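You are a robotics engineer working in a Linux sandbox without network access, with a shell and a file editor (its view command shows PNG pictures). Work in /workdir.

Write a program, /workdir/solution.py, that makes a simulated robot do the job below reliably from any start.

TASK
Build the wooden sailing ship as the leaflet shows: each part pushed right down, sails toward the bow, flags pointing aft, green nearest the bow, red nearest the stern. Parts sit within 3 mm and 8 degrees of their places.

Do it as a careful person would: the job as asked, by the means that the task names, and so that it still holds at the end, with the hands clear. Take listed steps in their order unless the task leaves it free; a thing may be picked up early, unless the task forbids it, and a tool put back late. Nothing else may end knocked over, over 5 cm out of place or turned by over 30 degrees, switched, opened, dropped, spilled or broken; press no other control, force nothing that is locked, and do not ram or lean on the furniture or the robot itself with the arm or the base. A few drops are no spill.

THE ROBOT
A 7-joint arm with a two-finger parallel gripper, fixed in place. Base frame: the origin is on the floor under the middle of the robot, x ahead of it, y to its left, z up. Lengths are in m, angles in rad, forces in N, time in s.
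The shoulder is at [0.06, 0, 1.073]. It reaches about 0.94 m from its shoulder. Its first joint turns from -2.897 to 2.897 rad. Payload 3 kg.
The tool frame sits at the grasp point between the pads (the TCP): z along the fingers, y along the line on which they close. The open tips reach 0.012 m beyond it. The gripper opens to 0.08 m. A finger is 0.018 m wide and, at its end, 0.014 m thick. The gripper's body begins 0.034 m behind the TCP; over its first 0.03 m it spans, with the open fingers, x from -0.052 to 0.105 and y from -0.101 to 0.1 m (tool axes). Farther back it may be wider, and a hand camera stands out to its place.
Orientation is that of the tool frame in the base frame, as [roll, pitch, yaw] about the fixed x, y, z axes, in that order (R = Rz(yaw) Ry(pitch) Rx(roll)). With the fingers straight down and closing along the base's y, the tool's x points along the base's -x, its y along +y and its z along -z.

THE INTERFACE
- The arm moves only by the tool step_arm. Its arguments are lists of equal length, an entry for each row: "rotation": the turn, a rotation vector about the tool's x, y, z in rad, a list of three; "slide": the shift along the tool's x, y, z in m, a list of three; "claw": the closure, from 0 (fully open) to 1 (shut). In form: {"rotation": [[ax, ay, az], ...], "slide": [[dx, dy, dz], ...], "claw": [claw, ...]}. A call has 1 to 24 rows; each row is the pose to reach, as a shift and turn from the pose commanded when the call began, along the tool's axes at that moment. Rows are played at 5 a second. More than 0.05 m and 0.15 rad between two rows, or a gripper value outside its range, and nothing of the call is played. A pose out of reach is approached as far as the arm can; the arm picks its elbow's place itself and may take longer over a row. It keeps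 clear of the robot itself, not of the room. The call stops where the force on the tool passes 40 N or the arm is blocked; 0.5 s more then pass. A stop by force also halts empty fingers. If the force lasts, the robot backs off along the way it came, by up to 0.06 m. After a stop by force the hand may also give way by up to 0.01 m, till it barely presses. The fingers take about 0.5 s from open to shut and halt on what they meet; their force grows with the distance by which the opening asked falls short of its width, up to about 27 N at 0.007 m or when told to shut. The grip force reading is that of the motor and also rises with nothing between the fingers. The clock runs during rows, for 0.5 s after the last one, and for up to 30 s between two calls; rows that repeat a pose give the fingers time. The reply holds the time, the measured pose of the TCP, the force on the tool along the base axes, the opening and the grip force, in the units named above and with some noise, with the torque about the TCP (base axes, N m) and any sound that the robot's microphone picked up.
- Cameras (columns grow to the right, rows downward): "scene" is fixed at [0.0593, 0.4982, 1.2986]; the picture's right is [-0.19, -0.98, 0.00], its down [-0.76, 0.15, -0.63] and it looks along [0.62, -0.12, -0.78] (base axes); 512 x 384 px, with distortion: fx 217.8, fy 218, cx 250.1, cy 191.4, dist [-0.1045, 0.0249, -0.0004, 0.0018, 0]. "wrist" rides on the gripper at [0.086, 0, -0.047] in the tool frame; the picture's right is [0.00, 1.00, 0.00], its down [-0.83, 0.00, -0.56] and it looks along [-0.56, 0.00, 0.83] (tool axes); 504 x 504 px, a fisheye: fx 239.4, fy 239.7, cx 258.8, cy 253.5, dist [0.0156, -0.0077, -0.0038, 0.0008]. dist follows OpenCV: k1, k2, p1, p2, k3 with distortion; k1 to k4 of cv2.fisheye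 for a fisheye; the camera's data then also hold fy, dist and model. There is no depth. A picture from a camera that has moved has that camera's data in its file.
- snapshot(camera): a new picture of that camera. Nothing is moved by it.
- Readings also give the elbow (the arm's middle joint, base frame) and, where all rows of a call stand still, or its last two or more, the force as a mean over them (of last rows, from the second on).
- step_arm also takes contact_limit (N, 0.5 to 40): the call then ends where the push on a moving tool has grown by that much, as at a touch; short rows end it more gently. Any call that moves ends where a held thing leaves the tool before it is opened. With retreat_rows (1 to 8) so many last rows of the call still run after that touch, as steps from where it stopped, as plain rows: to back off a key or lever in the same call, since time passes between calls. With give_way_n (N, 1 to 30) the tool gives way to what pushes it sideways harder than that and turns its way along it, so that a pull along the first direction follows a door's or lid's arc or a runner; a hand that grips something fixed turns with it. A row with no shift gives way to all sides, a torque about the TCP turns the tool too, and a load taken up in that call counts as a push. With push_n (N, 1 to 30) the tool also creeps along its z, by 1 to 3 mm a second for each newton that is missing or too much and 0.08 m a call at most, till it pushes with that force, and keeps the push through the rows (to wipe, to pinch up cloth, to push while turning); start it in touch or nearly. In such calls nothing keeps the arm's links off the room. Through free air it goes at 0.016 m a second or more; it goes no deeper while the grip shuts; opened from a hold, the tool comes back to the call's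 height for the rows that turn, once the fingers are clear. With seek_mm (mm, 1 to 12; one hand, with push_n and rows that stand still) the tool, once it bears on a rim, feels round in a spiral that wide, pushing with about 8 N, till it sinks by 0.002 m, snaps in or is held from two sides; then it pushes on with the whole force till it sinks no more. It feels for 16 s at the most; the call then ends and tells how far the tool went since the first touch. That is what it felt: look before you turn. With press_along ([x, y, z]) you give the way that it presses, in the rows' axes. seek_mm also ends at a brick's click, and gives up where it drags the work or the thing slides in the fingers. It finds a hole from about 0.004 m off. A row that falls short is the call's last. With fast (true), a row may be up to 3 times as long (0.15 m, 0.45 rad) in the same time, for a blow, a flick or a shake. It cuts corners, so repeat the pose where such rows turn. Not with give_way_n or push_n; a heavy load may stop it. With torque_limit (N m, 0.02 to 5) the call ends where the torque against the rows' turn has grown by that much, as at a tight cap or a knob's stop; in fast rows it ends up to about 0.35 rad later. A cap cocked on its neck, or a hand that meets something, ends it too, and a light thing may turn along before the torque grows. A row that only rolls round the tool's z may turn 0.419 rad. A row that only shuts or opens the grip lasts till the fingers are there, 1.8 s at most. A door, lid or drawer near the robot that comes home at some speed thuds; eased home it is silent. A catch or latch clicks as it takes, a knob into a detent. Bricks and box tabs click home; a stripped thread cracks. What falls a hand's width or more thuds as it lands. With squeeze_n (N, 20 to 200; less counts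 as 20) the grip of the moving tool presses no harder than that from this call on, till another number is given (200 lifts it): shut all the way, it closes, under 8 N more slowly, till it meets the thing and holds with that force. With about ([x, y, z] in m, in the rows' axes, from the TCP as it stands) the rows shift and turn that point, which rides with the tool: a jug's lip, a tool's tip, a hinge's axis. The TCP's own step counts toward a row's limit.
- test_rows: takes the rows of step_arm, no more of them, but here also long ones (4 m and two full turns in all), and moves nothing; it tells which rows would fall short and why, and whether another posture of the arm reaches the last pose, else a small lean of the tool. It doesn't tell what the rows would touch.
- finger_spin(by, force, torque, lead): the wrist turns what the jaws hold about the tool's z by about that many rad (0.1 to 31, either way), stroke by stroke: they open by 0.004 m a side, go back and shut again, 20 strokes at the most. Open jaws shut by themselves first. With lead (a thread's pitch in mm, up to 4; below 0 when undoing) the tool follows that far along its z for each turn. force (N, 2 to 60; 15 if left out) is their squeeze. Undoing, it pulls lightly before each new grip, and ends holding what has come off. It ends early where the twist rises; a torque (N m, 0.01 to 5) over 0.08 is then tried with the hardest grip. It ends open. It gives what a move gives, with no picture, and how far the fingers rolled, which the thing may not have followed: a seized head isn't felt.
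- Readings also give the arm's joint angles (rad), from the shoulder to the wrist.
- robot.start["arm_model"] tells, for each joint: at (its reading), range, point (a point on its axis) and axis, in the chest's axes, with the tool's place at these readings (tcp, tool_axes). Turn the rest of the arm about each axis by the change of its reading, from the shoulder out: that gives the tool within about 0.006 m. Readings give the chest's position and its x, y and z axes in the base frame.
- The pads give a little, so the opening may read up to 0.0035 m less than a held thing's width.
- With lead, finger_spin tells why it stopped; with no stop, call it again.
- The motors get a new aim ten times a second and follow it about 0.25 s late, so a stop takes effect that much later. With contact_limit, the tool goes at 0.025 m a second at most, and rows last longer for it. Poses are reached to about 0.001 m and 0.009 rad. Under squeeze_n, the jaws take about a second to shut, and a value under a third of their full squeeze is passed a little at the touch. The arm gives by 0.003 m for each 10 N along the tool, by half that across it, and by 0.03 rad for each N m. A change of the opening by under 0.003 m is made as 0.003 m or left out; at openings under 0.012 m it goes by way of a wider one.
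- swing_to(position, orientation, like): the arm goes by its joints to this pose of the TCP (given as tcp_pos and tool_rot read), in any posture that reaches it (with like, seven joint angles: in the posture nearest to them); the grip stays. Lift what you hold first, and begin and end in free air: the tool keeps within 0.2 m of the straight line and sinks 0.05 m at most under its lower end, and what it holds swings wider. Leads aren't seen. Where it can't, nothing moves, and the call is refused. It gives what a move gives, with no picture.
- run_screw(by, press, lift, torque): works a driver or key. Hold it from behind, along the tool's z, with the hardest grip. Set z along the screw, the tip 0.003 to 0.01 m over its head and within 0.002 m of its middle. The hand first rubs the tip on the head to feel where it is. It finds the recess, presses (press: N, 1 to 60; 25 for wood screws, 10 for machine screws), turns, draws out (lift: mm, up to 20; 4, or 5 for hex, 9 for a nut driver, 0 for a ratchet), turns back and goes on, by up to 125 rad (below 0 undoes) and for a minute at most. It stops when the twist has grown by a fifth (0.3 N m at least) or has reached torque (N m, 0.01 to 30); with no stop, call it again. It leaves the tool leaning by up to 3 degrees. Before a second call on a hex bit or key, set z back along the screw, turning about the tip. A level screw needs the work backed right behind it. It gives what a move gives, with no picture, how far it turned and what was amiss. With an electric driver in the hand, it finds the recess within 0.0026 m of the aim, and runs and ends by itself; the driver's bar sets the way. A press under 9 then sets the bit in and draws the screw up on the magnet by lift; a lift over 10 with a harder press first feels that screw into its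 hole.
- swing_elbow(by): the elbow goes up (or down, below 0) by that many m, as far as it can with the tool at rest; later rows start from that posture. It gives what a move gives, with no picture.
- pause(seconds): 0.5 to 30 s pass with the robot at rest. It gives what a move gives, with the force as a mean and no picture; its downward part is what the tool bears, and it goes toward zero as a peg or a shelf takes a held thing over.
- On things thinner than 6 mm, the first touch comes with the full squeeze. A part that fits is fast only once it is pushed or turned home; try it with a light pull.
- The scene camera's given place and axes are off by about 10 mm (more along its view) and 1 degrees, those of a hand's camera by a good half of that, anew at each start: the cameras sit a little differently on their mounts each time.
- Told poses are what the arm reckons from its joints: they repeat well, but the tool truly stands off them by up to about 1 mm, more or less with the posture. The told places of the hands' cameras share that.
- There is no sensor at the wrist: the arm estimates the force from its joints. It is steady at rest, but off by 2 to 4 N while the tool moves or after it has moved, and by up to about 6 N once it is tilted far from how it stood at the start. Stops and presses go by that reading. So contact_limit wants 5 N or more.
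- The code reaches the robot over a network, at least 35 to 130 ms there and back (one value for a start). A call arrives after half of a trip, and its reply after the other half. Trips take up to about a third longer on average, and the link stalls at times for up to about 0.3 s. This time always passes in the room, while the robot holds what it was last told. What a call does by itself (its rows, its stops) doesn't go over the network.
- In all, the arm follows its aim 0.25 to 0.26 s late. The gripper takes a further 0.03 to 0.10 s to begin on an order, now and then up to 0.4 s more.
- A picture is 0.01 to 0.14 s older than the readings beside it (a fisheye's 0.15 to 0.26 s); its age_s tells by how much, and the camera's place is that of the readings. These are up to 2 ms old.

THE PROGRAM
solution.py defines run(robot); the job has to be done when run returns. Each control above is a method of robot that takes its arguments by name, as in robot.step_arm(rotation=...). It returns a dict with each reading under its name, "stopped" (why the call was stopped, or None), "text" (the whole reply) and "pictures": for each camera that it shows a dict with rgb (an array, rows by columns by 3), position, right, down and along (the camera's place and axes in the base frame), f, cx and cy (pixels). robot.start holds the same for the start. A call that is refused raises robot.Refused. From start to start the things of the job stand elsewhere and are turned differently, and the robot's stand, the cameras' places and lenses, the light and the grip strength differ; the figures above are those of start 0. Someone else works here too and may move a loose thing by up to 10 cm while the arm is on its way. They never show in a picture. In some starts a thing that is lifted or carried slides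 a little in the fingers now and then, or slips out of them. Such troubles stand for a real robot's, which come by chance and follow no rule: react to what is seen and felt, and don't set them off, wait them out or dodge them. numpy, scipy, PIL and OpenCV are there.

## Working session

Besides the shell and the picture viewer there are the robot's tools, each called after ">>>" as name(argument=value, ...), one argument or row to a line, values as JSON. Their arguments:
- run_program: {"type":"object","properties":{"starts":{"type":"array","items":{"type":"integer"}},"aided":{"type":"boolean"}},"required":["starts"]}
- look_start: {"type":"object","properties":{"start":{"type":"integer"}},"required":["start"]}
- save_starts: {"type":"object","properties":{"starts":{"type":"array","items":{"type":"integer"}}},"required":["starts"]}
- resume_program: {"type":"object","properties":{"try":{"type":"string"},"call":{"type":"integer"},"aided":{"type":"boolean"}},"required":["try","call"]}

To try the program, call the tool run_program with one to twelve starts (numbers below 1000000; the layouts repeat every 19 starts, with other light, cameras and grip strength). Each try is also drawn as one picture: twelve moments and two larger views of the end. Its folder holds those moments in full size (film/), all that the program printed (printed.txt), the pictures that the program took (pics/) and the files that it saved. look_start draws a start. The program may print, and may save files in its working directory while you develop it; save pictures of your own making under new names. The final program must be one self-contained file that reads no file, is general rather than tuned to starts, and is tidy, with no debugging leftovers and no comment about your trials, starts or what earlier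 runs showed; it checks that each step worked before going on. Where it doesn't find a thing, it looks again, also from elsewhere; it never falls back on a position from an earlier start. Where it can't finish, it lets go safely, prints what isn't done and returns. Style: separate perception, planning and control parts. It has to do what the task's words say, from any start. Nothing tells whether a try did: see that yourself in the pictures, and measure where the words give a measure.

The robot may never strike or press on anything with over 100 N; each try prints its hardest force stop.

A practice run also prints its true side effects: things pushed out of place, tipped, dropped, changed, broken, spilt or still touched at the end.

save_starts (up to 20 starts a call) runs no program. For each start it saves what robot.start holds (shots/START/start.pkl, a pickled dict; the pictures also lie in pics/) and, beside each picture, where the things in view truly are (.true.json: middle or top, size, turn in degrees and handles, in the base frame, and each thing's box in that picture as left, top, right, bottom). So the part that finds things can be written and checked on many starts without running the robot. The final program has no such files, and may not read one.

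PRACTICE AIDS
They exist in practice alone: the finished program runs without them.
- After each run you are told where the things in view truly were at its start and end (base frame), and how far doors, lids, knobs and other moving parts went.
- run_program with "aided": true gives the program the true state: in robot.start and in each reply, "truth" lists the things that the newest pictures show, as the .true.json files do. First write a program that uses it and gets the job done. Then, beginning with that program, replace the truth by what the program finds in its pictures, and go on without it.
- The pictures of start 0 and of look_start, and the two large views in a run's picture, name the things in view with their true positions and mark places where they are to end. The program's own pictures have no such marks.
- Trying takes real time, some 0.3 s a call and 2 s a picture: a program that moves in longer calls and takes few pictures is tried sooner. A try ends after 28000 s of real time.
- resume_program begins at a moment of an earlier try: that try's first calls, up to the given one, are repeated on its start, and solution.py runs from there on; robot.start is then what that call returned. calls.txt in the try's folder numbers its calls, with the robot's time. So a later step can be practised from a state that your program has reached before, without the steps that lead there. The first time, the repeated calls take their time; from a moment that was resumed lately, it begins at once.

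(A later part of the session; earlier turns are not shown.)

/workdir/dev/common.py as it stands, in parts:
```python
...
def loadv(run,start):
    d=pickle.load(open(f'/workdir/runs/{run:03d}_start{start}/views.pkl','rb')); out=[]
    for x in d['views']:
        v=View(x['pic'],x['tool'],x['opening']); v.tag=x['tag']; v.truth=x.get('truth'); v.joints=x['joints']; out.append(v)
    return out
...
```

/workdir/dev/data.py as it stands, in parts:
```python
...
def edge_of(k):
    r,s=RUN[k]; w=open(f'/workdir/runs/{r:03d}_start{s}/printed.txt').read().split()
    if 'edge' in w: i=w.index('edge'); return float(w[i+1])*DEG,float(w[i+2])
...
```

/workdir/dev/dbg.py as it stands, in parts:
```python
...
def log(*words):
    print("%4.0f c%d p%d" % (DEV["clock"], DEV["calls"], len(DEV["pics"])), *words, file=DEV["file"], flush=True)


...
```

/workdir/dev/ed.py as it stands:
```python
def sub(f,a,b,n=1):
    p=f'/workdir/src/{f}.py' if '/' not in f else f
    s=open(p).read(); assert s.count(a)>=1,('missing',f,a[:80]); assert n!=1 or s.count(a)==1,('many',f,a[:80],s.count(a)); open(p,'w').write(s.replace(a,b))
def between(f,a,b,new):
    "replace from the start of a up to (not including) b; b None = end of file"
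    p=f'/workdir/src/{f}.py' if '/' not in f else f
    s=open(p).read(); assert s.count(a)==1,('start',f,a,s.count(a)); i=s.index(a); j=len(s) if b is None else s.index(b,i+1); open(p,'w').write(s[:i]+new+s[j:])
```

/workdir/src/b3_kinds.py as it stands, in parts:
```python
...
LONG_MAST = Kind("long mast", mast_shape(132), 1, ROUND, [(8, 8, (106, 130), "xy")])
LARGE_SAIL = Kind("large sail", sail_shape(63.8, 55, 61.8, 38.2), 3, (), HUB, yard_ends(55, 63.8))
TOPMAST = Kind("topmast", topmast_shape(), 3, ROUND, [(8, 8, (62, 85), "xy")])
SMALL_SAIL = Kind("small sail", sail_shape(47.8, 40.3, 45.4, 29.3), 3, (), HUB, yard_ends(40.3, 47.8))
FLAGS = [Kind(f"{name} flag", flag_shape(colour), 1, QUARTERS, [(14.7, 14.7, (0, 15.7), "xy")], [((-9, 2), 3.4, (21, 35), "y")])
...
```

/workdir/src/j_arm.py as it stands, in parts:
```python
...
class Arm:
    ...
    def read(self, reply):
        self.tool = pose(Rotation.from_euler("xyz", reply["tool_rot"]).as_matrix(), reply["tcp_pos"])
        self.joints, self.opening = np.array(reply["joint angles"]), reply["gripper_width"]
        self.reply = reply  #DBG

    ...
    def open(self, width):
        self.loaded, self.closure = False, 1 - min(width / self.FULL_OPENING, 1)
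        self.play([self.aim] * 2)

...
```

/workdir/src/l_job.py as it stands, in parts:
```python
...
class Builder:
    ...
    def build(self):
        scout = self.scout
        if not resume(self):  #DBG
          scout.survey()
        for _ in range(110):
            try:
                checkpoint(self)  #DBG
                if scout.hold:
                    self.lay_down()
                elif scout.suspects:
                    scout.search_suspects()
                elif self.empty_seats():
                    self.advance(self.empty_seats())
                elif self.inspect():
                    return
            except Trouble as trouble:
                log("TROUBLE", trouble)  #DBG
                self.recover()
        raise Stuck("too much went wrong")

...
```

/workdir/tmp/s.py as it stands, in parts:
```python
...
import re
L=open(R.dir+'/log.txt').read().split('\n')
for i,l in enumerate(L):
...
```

```bash
cd /workdir
cat > dev/lg.py <<'E'
import sys,glob,re
"usage: lg.py RUN [START [c0 c1]]: unusual events (all lines between calls c0 and c1)"
run=int(sys.argv[1]); start=sys.argv[2] if len(sys.argv)>2 else '*'
def short(l):
    l=re.sub(r'^ *\d+ c(\d+) p(\d+) +',r'\1/\2 ',l); l=l.replace('-0.0','0').replace('0.0 ','0 ').replace('0.0|','0|').replace('0.0]','0]')
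    return re.sub(' +',' ',l).replace(' at the ',' ').replace(' in the ',' ').replace('small sail','ss').replace('large sail','ls')[:190]
for d in sorted(glob.glob(f'/workdir/runs/{run:03d}_start{start}')):
    L=open(d+'/log.txt').read().split('\n'); print('==',d.split('/')[-1],[short(l) for l in L if 'checkpoint' in l][-1:], open(d+'/printed.txt').read()[-90:].replace('\n',' ') if glob.glob(d+'/printed.txt') else '')
    move=None
    for l in L:
        m=re.match(r' *\d+ c(\d+) p(\d+) +(\S+) ?(.*)',l)
        if not m:
            if 'Error' in l: print(l[:200])
            continue
        c,w,r=int(m[1]),m[3],m[4]
        if w=='checkpoint': continue
        if len(sys.argv)>3:
            if int(sys.argv[3])<=c<=int(sys.argv[4]): print(short(l))
            continue
        if w=='MOVE': move=l; continue
        f=[float(x) for x in re.findall(r'(?<![\d.])0\.\d\d(?!\d)',r)[:1]]
        odd=w in('TROUBLE','STOP','SLID','SHORT','SAYS','search','audit') or (w=='found' and (c>70 or 'lacking []' not in r)) or (w=='hull' and 'again' in r)
        odd|=w in('seen','held','laid','base','sits','pinch') and bool(f) and f[0]<{'sits':.3,'base':.3}.get(w,.45)
        if w=='press':
            s=float(r.split()[2]); odd=s>2.2 or s<-3
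        if odd:
            if move: print(short(move)); move=None
            print('  ',short(l))
E
python dev/lg.py 15 38; python dev/lg.py 15 39 | head -70
```

```text
== 015_start38 ['1042/333 checkpoint cpu 188 mem 441'] The ship is built. 
   62/30 found 22 lacking ['lifeboat']
62/30 MOVE cabin@364,339 -> cabin direct 0.1 w58 tilt 0
   90/39 press 6 short 7.3 [-0.2 1.2] [-0.7 0.4] [ 0.8 -0.2] [ 1. -0.7] [-1.4, 2.1, 2.0]
107/42 MOVE helm@425,280 -> helm direct 1.3 w16 tilt 18
   188/73 SHORT [2.1 -0.4 2.1|-0.1 0.3 0.2] [ 0.058 0.798 -0.374 1.316 0.297 1.087 -0.88 ] [-0.7, 1.6, 0.6] 0.88]
   189/74 found [] lacking ['lifeboat']
189/74 MOVE ss a-20 r0@586,167 -> None 4.3 w18 tilt 6
   217/83 laid ss a-24 r0@601,193 0.42 [2.6 -0.8 -2.7|0.1 17.9 -0.1] T(3 3 4) y0 t43/24
   217/83 search [0.59873945 0.19309376 0.74668591]
   229/89 found ['ss a-42 r0@602,194', 'lifeboat@600,154'] lacking []
229/89 MOVE ss a-42 r0@602,194 -> None 8.9 w20 tilt 0
   241/94 pinch 0.19 open 5.1 5 [0.4 6.1 2.3|43.1 1.5 -9.9]
   257/98 laid ss a-13 r0@473,334 0.37 [11.0 2.7 -4.3|-1.1 28.7 -2.4] T(4 -14 -0) y0 t43/14
   257/98 search [0.46485637 0.3352567 0.74668591]
   270/104 found ['ss a-42 r0@475,320'] lacking []
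305/115 MOVE cannon@269,393 -> cannon to starboard direct 0.4 w16 tilt 0
   332/124 press 6 short 7.0 [-0.5 0.6] [-0.2 0.3] [ 0.6 -0. ] [ 0.2 -0.3] [-0.9, 1.3, 4.2]
   340/125 press 6 short 6.9 [0.4 0.3] [0.3 0.2] [-0.1 -0.5] [ 0.1 -0.3] [-2.6, 0.2, 1.6]
357/128 MOVE cannon@716,-64 -> cannon to port 6.0 w37 tilt 15
   369/133 pinch 0.13 open 15.6 1 [-0.7 -0.6 -0.5|2.1 2.3 -2.7]
   372/134 SLID 0.16 0.42 [-0.6 0 -5.1|0 9.5 0] T(-2 4 0) y-56 t5/12
   372/134 held 0.42 askew [-1.4 -0.6 -5.3|1.8 11.9 -2.9] T(-2 4 0) y-56 t5/12
   375/135 SLID 0.34 0.58 [-0.7 0 0.5|0 -8.6 0] T(1 5 -0) y-56 t10/9
   377/136 SLID 0.28 0.70 [-0.1 0 0.7|0 13.9 0] T(-0 5 0) y-54 t15/27
   389/139 laid cannon a5 r-14@361,398 0.30 [-0.3 -1.4 1.9|-13.7 -14.9 137.2] T(-5 -2 -2) y170 t0/16
   389/139 search [0.35808072 0.39322889 0.75066523]
   401/145 found ['cannon@355,396'] lacking []
437/156 MOVE short mast@469,675 -> short mast bow direct 0.2 w8 tilt 0
   465/165 press 14 short -3.2 [1.1 1.1] [-3.6, 1.9, 13.3]
546/189 MOVE ls@279,609 -> ls bow direct 0.8 w18 tilt 0
   554/191 SHORT [-0.1 3.3 -0.2|0 -0.1 -0.2] [ 1. 0.606 0.258 1.829 -0.216 0.735 -1.164] [-0.1, 1.3, 1.2] -1.164]
623/211 MOVE ls@325,578 -> ls stern direct 0.8 w18 tilt 0
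   651/220 press 6 short 26.5 [-0.5 1.4] [ 0.3 -0.3] [ 0.2 -0.2] [0.2 0.1] [-2.5, 1.8, 1.9]
777/256 MOVE ss@715,60 -> ss bow direct 0.7 w18 tilt 0
   788/259 SHORT [-1.4 2.7 -0.3|0 -0.2 -0.4] [ 0.471 0.742 -0.398 1.78 0.414 0.707 0.627] [-1.8, -0.6, 0.9] 0.627]
890/289 MOVE green flag@523,269 -> green flag direct 0.7 w15 tilt 0
   919/298 press 6 short 13.7 [-0.5 0.3] [0.4 0.2] [0.3 0.3] [ 0.2 -0.6] [-1.8, 0.6, 2.2]
== 015_start39 ['856/275 checkpoint cpu 338 mem 517'] ^~~~~~~~ ValueError: operands could not be broadcast together with shapes (768,) (708,)   
139/54 MOVE helm@-86,753 -> helm 6.5 w24 tilt 0
   153/58 TROUBLE the fingers missed the part
158/60 MOVE helm@-86,754 -> helm 6.3 w4 tilt 0
   172/64 TROUBLE the fingers missed the part
172/64 MOVE helm@-86,754 -> helm 6.7 w18 tilt 0
   186/68 TROUBLE the fingers missed the part
191/70 MOVE helm@-87,754 -> helm 7.0 w9 tilt 15
   205/74 TROUBLE the fingers missed the part
211/76 MOVE helm@-88,754 -> helm 7.1 w17 tilt 13
   224/80 TROUBLE the fingers missed the part
262/91 MOVE helm@142,476 -> helm direct 0.4 w16 tilt 0
   278/97 SAYS heard: thud
   278/97 STOP stopped in row 14: the held thing left the tool; the commanded pose is now the measured one [221.4 587.2 869.9|146.9 -103.9 2.2]
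   278/97 TROUBLE the part slipped out of the fingers
   278/97 search [0.2214 0.5872 0.8699]
   286/101 found ['helm a-89 r-2@232,536'] lacking []
290/103 MOVE helm a-89 r0@232,536 -> helm 8.6 w24 tilt 15
   305/109 SLID 0.57 0.80 [0.1 0 0.3|0 1.9 0] T(0 0 1) y157 t91/93
   319/112 laid helm a-17 r8@140,477 0.17 [7.9 2.6 2.4|8.9 -16.5 4.9] T(-2 -3 -1) y179 t0/19
   319/112 search [0.14251765 0.47810757 0.758685 ]
   331/118 found ['helm@137,473'] lacking []
440/151 MOVE short mast@135,785 -> short mast bow direct 0.2 w8 tilt 0
   468/160 press 6 short 14.6 [ 0.4 -0.2] [-0. -0.1] [ 0. -0.5] [ 0.4 -0.5] [-0.7, 0.4, 0.5]
522/174 MOVE long mast@62,854 -> long mast middle direct 1.1 w8 tilt 27
   549/183 press 6 short 14.3 [0.5 0.6] [-0.6 0.5] [-0.2 -0.5] [ 0.4 -0.2] [-1.6, -1.7, 1.2]
   557/184 press 6 short 14.4 [-0.4 0.6] [-0.3 0. ] [0.7 0.6] [1. 0.3] [-1.4, -0.3, -0.3]
   561/185 SLID 0.58 0.74 [-1.3 -0.1 3.0|0.1 -1.5 0.1] T(0 2 4) y0 t1/2
   575/188 press 6 short -4.0 [-0.1 -0.6] [ 0.6 -0.6] [-0.9 0.3] [ 0.2 -0.1] [-0.4, -0.8, 0]
   576/188 press 14 short -4.0 [0.9 0.4] [-1.8, -3.1, 10.3]
584/190 MOVE ls@-12,646 -> ls bow direct 0.8 w18 tilt 0
   613/199 press 6 short 26.6 [-0.3 1.1] [-0.2 -0.5] [ 0.9 -0.4] [ 0.9 -0.1] [-2.0, -0.9, -0.4]
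667/213 MOVE ls a-165 r8@-8,709 -> ls stern 13.2 w18 tilt 25
   674/215 SHORT [-4.3 -1.9 -9.9|0.5 -0.4 0.1] [ 1.415 1.325 0.534 0.654 -0.302 1.632 -2.974] [0.3, -4.7, 20] elbow: [0.0679, 0.326, 1.081]
   674/215 TROUBLE the arm fell short
674/215 MOVE ls a-165 r9@-8,709 -> ls stern 13.2 w18 tilt 25
   676/215 SHORT [3.1 1.5 9.8|0.1 0.1 0] [ 1.388 1.258 0.548 0.74 -0.297 1.62 -2.958] [-0.2, -0.5, -1.0] -2.958]
   676/215 TROUBLE the arm fell short
676/215 MOVE ls a-165 r9@-8,709 -> ls stern 13.2 w18 tilt 25
   684/217 SHORT [-3.4 -1.4 -9.4|-0.1 -0.2 0.1] [ 1.407 1.311 0.538 0.688 -0.316 1.611 -2.979] [-1.2, -4.3, 19.9] lbow: [0.0711, 0.326, 1.0859]
   684/217 TROUBLE the arm fell short
684/217 MOVE ls a-165 r9@-7,709 -> ls stern 13.2 w18 tilt 25
   686/217 SHORT [3.5 1.4 9.6|-0.3 0.1 0] [ 1.393 1.258 0.545 0.737 -0.314 1.616 -2.965] [-0.1, -0.1, -0.9] .965]
   686/217 TROUBLE the arm fell short
686/217 MOVE ls a-165 r9@-7,709 -> ls stern 13.2 w18 tilt 25
   694/219 SHORT [-3.5 -1.5 -9.5|0.2 -0.2 -0.1] [ 1.395 1.297 0.543 0.719 -0.318 1.588 -2.969] [-2.0, -3.2, 18.0] lbow: [0.074, 0.3261, 1.0899]
   694/219 TROUBLE the arm fell short
694/219 MOVE ls a-166 r8@-7,709 -> ls stern 13.1 w18 tilt 25
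   696/219 SHORT [3.2 1.6 9.9|0 0.2 0] [ 1.374 1.243 0.555 0.78 -0.312 1.585 -2.958] [-0.1, -0.5, -1.2] .958]
   696/219 TROUBLE the arm fell short
696/219 MOVE ls a-166 r8@-7,709 -> ls stern 13.1 w18 tilt 25
   704/221 SHORT [-3.4 -1.9 -10.2|-0.2 -0.2 0.3] [ 1.344 1.257 0.562 0.82 -0.267 1.527 -2.82 ] [-0.7, -5.9, 19.3] 82]
   704/221 TROUBLE the arm fell short
704/221 MOVE ls a-164 r9@-9,706 -> ls stern 12.5 w18 tilt 26
   706/221 SHORT [3.1 1.9 10.4|0 0.3 -0.4] [ 1.323 1.201 0.574 0.88 -0.265 1.522 -2.813] [-1.3, 0.1, -0.6] 2, -2.813]
   706/221 TROUBLE the arm fell short
706/221 MOVE ls a-164 r9@-9,706 -> ls stern 12.5 w18 tilt 26
   714/223 SHORT [-2.9 -2.0 -9.7|0.3 -0.3 0.3] [ 1.342 1.26 0.572 0.819 -0.283 1.525 -2.836] [-0.5, -6.5, 19.8] 6]
   714/223 TROUBLE the arm fell short
714/223 MOVE ls a-165 r9@-8,706 -> ls stern 12.3 w18 tilt 25
   716/223 SHORT [3.5 1.8 8.7|-0.1 0.1 -0.2] [ 1.328 1.215 0.583 0.853 -0.279 1.539 -2.829] [-0.4, 0.4, -1.2] 9, -2.829]
   735/230 SLID 0.24 0.74 [-0.5 0 3.0|-0.2 2.6 0.1] T(-1 2 -1) y-0 t119/118
747/233 MOVE ls a90 r0@128,472 -> ls stern direct 4.0 w18 tilt 36
   751/235 seen 0.41 [0.2 0.3 0.2|0 0.2 0.1] T(4 -2 8) y22 t119/90
751/235 MOVE ls a90 r0@128,472 -> ls stern direct 4.1 w18 tilt 45
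   775/243 SHORT [-2.6 -0.5 -5.8|-0.7 -0.4 0.2] [ 1.965 0.935 -0.754 1.292 -0.117 1.442 2.053] [-1.3, 1.1, 12.3] 011, 0.2892, 1.2122]
   779/244 SHORT [2.3 -1.3 4.2|0.6 0.6 -0.1] [ 1.951 0.955 -0.737 1.297 -0.103 1.422 2.059] [-0.4, -0.5, -0.4] .422, 2.059]
   782/244 press 6 short 6.2 [-0.8 0.6] [1.1 0.2] [-0.4 -0.2] [-0.2 0.4] [-0.1, 1.1, 1.4]
   783/244 press 14 short 4.9 [-0.7 1.1] [-0.4, -1.6, 1.4]
   791/245 press 6 short -5.6 [0. 0.2] [-0.2 -0.8] [-0.4 0.2] [ 0.7 -0.2] [-0.4, 0.4, 1.0]
```

```bash
cd /workdir; wc -l src/*.py; ls runs | tail -20
```

```text
    91 src/a_geom.py
   130 src/b2_parts.py
   100 src/b3_kinds.py
   183 src/b_shape.py
   130 src/c_cam.py
   107 src/d_fit.py
   128 src/e2_room.py
   116 src/e3_track.py
   280 src/e_find.py
    92 src/f_kin.py
   197 src/g_grasp.py
   223 src/h_plan.py
   151 src/i_moves.py
   114 src/j_arm.py
   239 src/k_look.py
   291 src/l_job.py
  2572 total
011_start23
011_start24
011_start25
011_start26
011_start27
011_start29
012_start30
012_start31
012_start32
012_start33
012_start34
012_start35
012_start36
012_start37
013_start38
014_start38
015_start38
015_start39
015_start42
015_start43
```

```bash
cd /workdir; cat src/l_job.py
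```

```text
# =============================================================================
# Control: the job
# =============================================================================

class Builder:
    ABOVE = 35 * MM  # how far over a part the hand has a last look
    MISSES = np.array([(0, 0), (0, 0), (1, 0), (-1, 0), (2, 0), (-2, 0), (0, 1), (0, -1)]) * 1.2 * MM

    def __init__(self, robot):
        self.arm, self.scene, kin = Arm(robot), Scene(), Kinematics(robot.start)
        self.scout, self.planner = Scout(self.arm, kin, self.scene), Planner(kin, self.scene)
        self.prepared, self.uncovered, self.hunts = set(), [], 0

    def empty_seats(self):
        """The empty seats of the leaflet's first step that is not done."""
        return next(filter(None, ([seat for seat in seats if seat not in self.scene.seated] for seats in STEPS)), [])

    def build(self):
        scout = self.scout
        if not resume(self):  #DBG
          scout.survey()
        for _ in range(110):
            try:
                checkpoint(self)  #DBG
                if scout.hold:
                    self.lay_down()
                elif scout.suspects:
                    scout.search_suspects()
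                elif self.empty_seats():
                    self.advance(self.empty_seats())
                elif self.inspect():
                    return
            except Trouble as trouble:
                log("TROUBLE", trouble)  #DBG
                self.recover()
        raise Stuck("too much went wrong")

    def advance(self, seats):
        """Makes one move toward filling the seats."""
        move = NO_MOVE if seats[0] in self.prepared else self.planner.precaution(seats)
        if not move.thing:
            self.prepared.update(seats)
            move = self.planner.next_move([(thing, seat) for seat in seats for thing in self.scene.loose if thing.kind is seat.kind])
        if move.thing:
            self.make(move)
        else:
            self.hunt()

    def hunt(self):
        """Looks for a part that is lacking: under a fallen sail, or else all over the bench."""
        self.hunts += 1
        if self.hunts > 6:
            raise Stuck("a part could not be found or taken")
        fallen = [thing for thing in self.scene.loose if thing.kind in SAILS and thing.pose[2, 2] < 0.98 and thing not in self.uncovered]
        move = self.planner.next_move([(thing, None) for thing in fallen]) if fallen and self.hunts > 1 else NO_MOVE
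        if move.thing:
            self.scout.suspects.append(move.thing.middle)
            self.make(move)
        else:
            self.scene.failures.clear()
            self.scout.search_everywhere()

    def inspect(self):
        """Looks the finished ship over; tells whether all its parts are in their places."""
        views = self.scout.around(self.scene.hull.middle, 0.3)
        self.scout.follow_ship(views)
        self.scout.audit_seats(views)
        return not self.empty_seats()

    def recover(self):
        arm, scout = self.arm, self.scout
        if scout.hold and not arm.loaded:
            scout.hold = None
            scout.suspects.append(arm.tool[:3, 3])

    def leave(self):
        """Puts down what the hand still holds and takes the hand away."""
        with contextlib.suppress(Trouble, Stuck):
            if self.scout.hold:
                self.lay_down()
        with contextlib.suppress(Trouble):
            self.scout.travel(self.scout.camera_at(0.42 * level(heading(self.arm.tool[:3, 3])) + 1.13 * EZ, heading(self.arm.tool[:3, 3]), 68 * DEG))

    def make(self, move):
        log("MOVE", desc(move.thing), "->", move.seat and move.seat.name, "direct" if move.direct else "", "%.1f" % move.cost, "w%.0f tilt %.0f" % (move.stance.width / MM, np.arccos(-move.stance.tool[2, 2]) / DEG))  #DBG
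        stance, views = self.approach(move)
        if stance is None:
            return
        if stance.width == 0:
            return self.nudge(move.thing, stance)
        self.take(move.thing, stance, views)
        hold = self.scout.hold
        for _ in range(4):
            stance = move.seat and hold.square and self.planner.seat_site(move.seat, hold.grasp).stance(0)
            if not stance or not (move.direct or stance.cost < MOVE_COST):
                break
            if self.insert(move.seat, stance):
                return
        self.lay_down(move.seat)

    def approach(self, move):
        """Looks at the part from above. Returns the stance for it as it truly lies, None if the move is off, and the views."""
        thing, scout = move.thing, self.scout
        self.arm.closure = 0.0
        views = scout.both_sides(shifted(move.stance.tool, move.stance.way + 2 * self.ABOVE * EZ))
        if not views:
            self.scene.failures.append(move.stance.tool)
            return None, views
        seen = refitted(thing, views, self.scene.things, scout.rng)
        log("  seen %.2f" % seen.merit, show(inverse(thing.pose) @ seen.pose), off_truth(seen))  #DBG
        if seen.merit < 0.3:
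            scout.lose(thing)
            return None, views
        before, thing.pose = thing.pose, squared(thing.kind, seen.pose)
        apart, angle = gap(before, thing.pose)
        if not scout.audit(views, thing.middle) or apart > 6 * MM or angle > 12 * DEG:
            return None, views
        stance = self.planner.pick_site(thing, grasps=move.stance.grasp).stance(0)
        return (stance if stance and stance.cost < move.stance.cost + 1.5 else None), views

    def close_in(self, stance, opening):
        """Brings the hand down to just before the stance."""
        before = shifted(stance.tool, stance.way if stance.way.any() else self.ABOVE * EZ)
        if not self.scout.travel(before):
            self.scene.failures.append(stance.tool)
            raise Trouble("the place is out of reach")
        self.arm.closure = 1 - min(opening / self.arm.FULL_OPENING, 1)
        self.arm.follow([before], self.arm.STEADY)

    def withdraw(self, stance):
        arm = self.arm
        arm.move(shifted(arm.tool, stance.way if stance.way.any() else self.ABOVE * EZ), arm.GENTLE)

    def look_again(self, thing, views):
        """Adds a view of the part to the others and refines its pose; tells whether it is still there."""
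        scout = self.scout
        views.append(self.arm.look())
        if scout.clear_views(thing, views[-1:], 0.5) and scout.sighting(thing, views[-1:]).merit < 0.15:
            scout.lose(thing)
            return False
        seen = refitted(thing, views, self.scene.things)
        log("  again %.2f" % seen.merit, show(inverse(thing.pose) @ seen.pose))  #DBG
        if gap(seen.pose, thing.pose)[0] < 3 * MM:
            thing.pose = squared(thing.kind, seen.pose)
        return True

    def take(self, thing, stance, views):
        arm, scene, scout = self.arm, self.scene, self.scout
        self.close_in(stance, stance.width + 2 * PAD_GAP)
        if not self.look_again(thing, views):
            raise Trouble("the part is gone")
        goal = thing.pose @ stance.grasp.poses[0]
        arrived = arm.feel(goal, 8) or gap(arm.tool, goal)[0] < 2 * MM
        if arrived:
            arm.move(goal)
            arrived = self.look_again(thing, views)
        if arrived:
            arm.shut()
        if not arrived or arm.opening < 2 * MM:
            scene.failures.append(stance.tool)
            arm.open(stance.width + 2 * PAD_GAP)
            self.withdraw(stance)
            raise Trouble("the fingers missed the part")
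        scene.remove(thing)
        scout.hold, arm.loaded = Hold(thing, views[-1]), True
        scout.hold.pinch(arm.look(), scene.things)
        arm.move(shifted(arm.tool, 0.02 * EZ), arm.SLOW)
        arm.move(shifted(arm.tool, 0.02 * EZ), arm.GENTLE)
        view = arm.look()
        if abs(arm.opening - scout.hold.opening) > MM:
            scout.hold.pinch(view, scene.things)
        scout.hold.follow(view)
        log("  held %.2f" % scout.hold.merits[-1], "square" if scout.hold.square else "askew", show(scout.hold.at @ stance.grasp.poses[0]), off_truth(scout.hold.body(arm.tool)))  #DBG

    def nudge(self, thing, stance):
        self.close_in(stance, 0.0)
        self.arm.feel(stance.tool, 6)
        self.scene.failures.append(stance.tool)
        self.withdraw(stance)
        self.scout.lose(thing)

    def lay_down(self, seat=None):
        arm, scene, scout = self.arm, self.scene, self.scout
        hold = scout.hold
        for last_try in (False, False, True):
            stance, rest = self.planner.lay_down(hold.kind, hold.grasp, seat)
            if stance is None:
                raise Stuck("there is no room to put a part down")
            scout.travel(shifted(stance.tool, self.ABOVE * EZ))
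            if not scout.audit([scout.look()], rest[:3, 3]):
                scout.search_suspects()
            elif last_try or self.as_planned(stance):
                break
        self.close_in(Stance(stance.grasp, stance.tool, stance.joints, np.zeros(3), 0), 0.0)
        arm.feel(shifted(stance.tool, -0.5 * MM * EZ), 5)
        self.let_go(stance)
        thing = Thing(hold.kind, rest)
        scene.add([thing])
        self.uncovered.append(thing)
        views = scout.both_sides(shifted(arm.tool, self.ABOVE * EZ))
        seen = refitted(thing, views, scene.things, scout.rng)
        log("  laid", desc(seen), "%.2f" % seen.merit, show(inverse(thing.pose) @ seen.pose), off_truth(seen))  #DBG
        if seen.merit < 0.45:
            scout.lose(thing)
        else:
            thing.pose = squared(thing.kind, seen.pose)

    def as_planned(self, stance):
        """Whether the part is still held as it was when the stance was planned."""
        apart, angle = gap(stance.grasp.poses[0], inverse(self.scout.hold.at))
        return apart < 1.5 * MM and angle < 3 * DEG

    def let_go(self, stance):
        self.arm.open(self.scout.hold.opening + 2 * PAD_GAP)
        self.scout.hold = None
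        self.withdraw(stance)

    def seat_goal(self, seat, place, views):
        """The tool's pose with the held part right down at its place in the hull's frame, going by what the seat is on."""
        scene = self.scene
        base = scene.seated.get(seat.base, scene.hull)
        seen = Thing(base.kind, base.pose)
        spread = (1.5 * MM, 1.5 * MM, MM, 0.005, 0.005, 0.005) if seat.base else (MM, MM, 0.5 * MM, 0.001, 0.001, 0.01)
        support = fit(seen, views, neighbours(base, self.scout.screens(views[-1], base)), (4, 3, 2), spread)
        log("  base %.2f" % support, show(inverse(base.pose) @ seen.pose), "held %.2f" % self.scout.hold.merits[-1], off_truth(self.scout.hold.body(self.arm.tool)))  #DBG
        return (seen.pose @ inverse(base.pose) if support > 0.25 else np.eye(4)) @ scene.hull.pose @ place @ inverse(self.scout.hold.at)

    def insert(self, seat, stance):
        """Puts the held part into the seat. Returns False if things have changed so that it needs another stance."""
        arm, scene, scout = self.arm, self.scene, self.scout
        place = min(seat.poses, key=lambda T: gap(scene.hull.pose @ T, stance.part)[1])
        views = scout.both_sides(shifted(stance.tool, (seat.depth + self.ABOVE) * EZ))
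        if not views or not scout.follow_ship(views) or not self.as_planned(stance):
            return False
        goal = self.seat_goal(seat, place, views)
        if max(scout.hold.merits[-3:]) < 0.35 or not scout.travel(shifted(goal, (seat.depth + 0.012) * EZ)):
            raise Trouble("the part cannot be brought to its seat")
        sideways = unit(stance.tool[:3, 1] * (1, 1, 0))
        for miss in self.MISSES:
            aside = miss[0] * np.cross(sideways, EZ) + miss[1] * sideways
            arm.move(shifted(goal, (seat.depth + 0.022) * EZ))
            if not arm.feel(shifted(goal, (seat.depth + 0.009) * EZ), 8):
                raise Trouble("something is in the way")
            view = scout.look()
            if not self.as_planned(stance):
                return False
            goal = self.seat_goal(seat, place, views + [view])
            if self.press(shifted(goal, aside), seat.depth):
                break
        else:
            scene.failures.append(stance.tool)
            raise Trouble("the part does not go in")
        part = scene.seated[seat] = Thing(seat.kind, scene.hull.pose @ place)
        self.let_go(stance)
        views = scout.both_sides(shifted(arm.tool, self.ABOVE * EZ))
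        log("  SEATED", seat.name)  #DBG
        if views and scout.follow_ship(views) and not scout.sits(part, views):
            scene.unseat(seat)
            scout.suspects.append(part.middle)
        self.hunts = 0
        return True

    def press(self, goal, depth):
        """Lowers the part, and once it has entered pushes it right down; tells whether it went there."""
        arm = self.arm
        for height in (6.5, 4.5, 2.5):
            arm.move(shifted(goal, (depth + height * MM) * EZ))
            DEV["hover"] = DEV.get("hover", []) + [((arm.tool @ self.scout.hold.at - goal @ self.scout.hold.at)[:2, 3] / MM).round(1)]  #DBG
        for force in (6, 14):
            arm.feel(shifted(goal, -(2 + force / 2) * MM * EZ), force)
            short = arm.tool[2, 3] - goal[2, 3]
            log("  press", force, "short %.1f" % (short / MM), *DEV.pop("hover", []), ((arm.tool @ self.scout.hold.at - goal @ self.scout.hold.at)[:2, 3] / MM).round(1), arm.reply["force"])  #DBG
            if short > depth - 3 * MM:
                break
        arm.ease_off()
        return short < 3 * MM


def run(robot):
    builder = Builder(robot)
    try:
        builder.build()
    except Stuck as reason:
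        print(f"Stopped, as {reason}.")
    finally:  #DBG
        checkpoint(builder)  #DBG
    builder.leave()
    undone = [seat.name for seats in STEPS for seat in seats if seat not in builder.scene.seated]
    print("Not fitted: " + ", ".join(undone) if undone else "The ship is built.")
```

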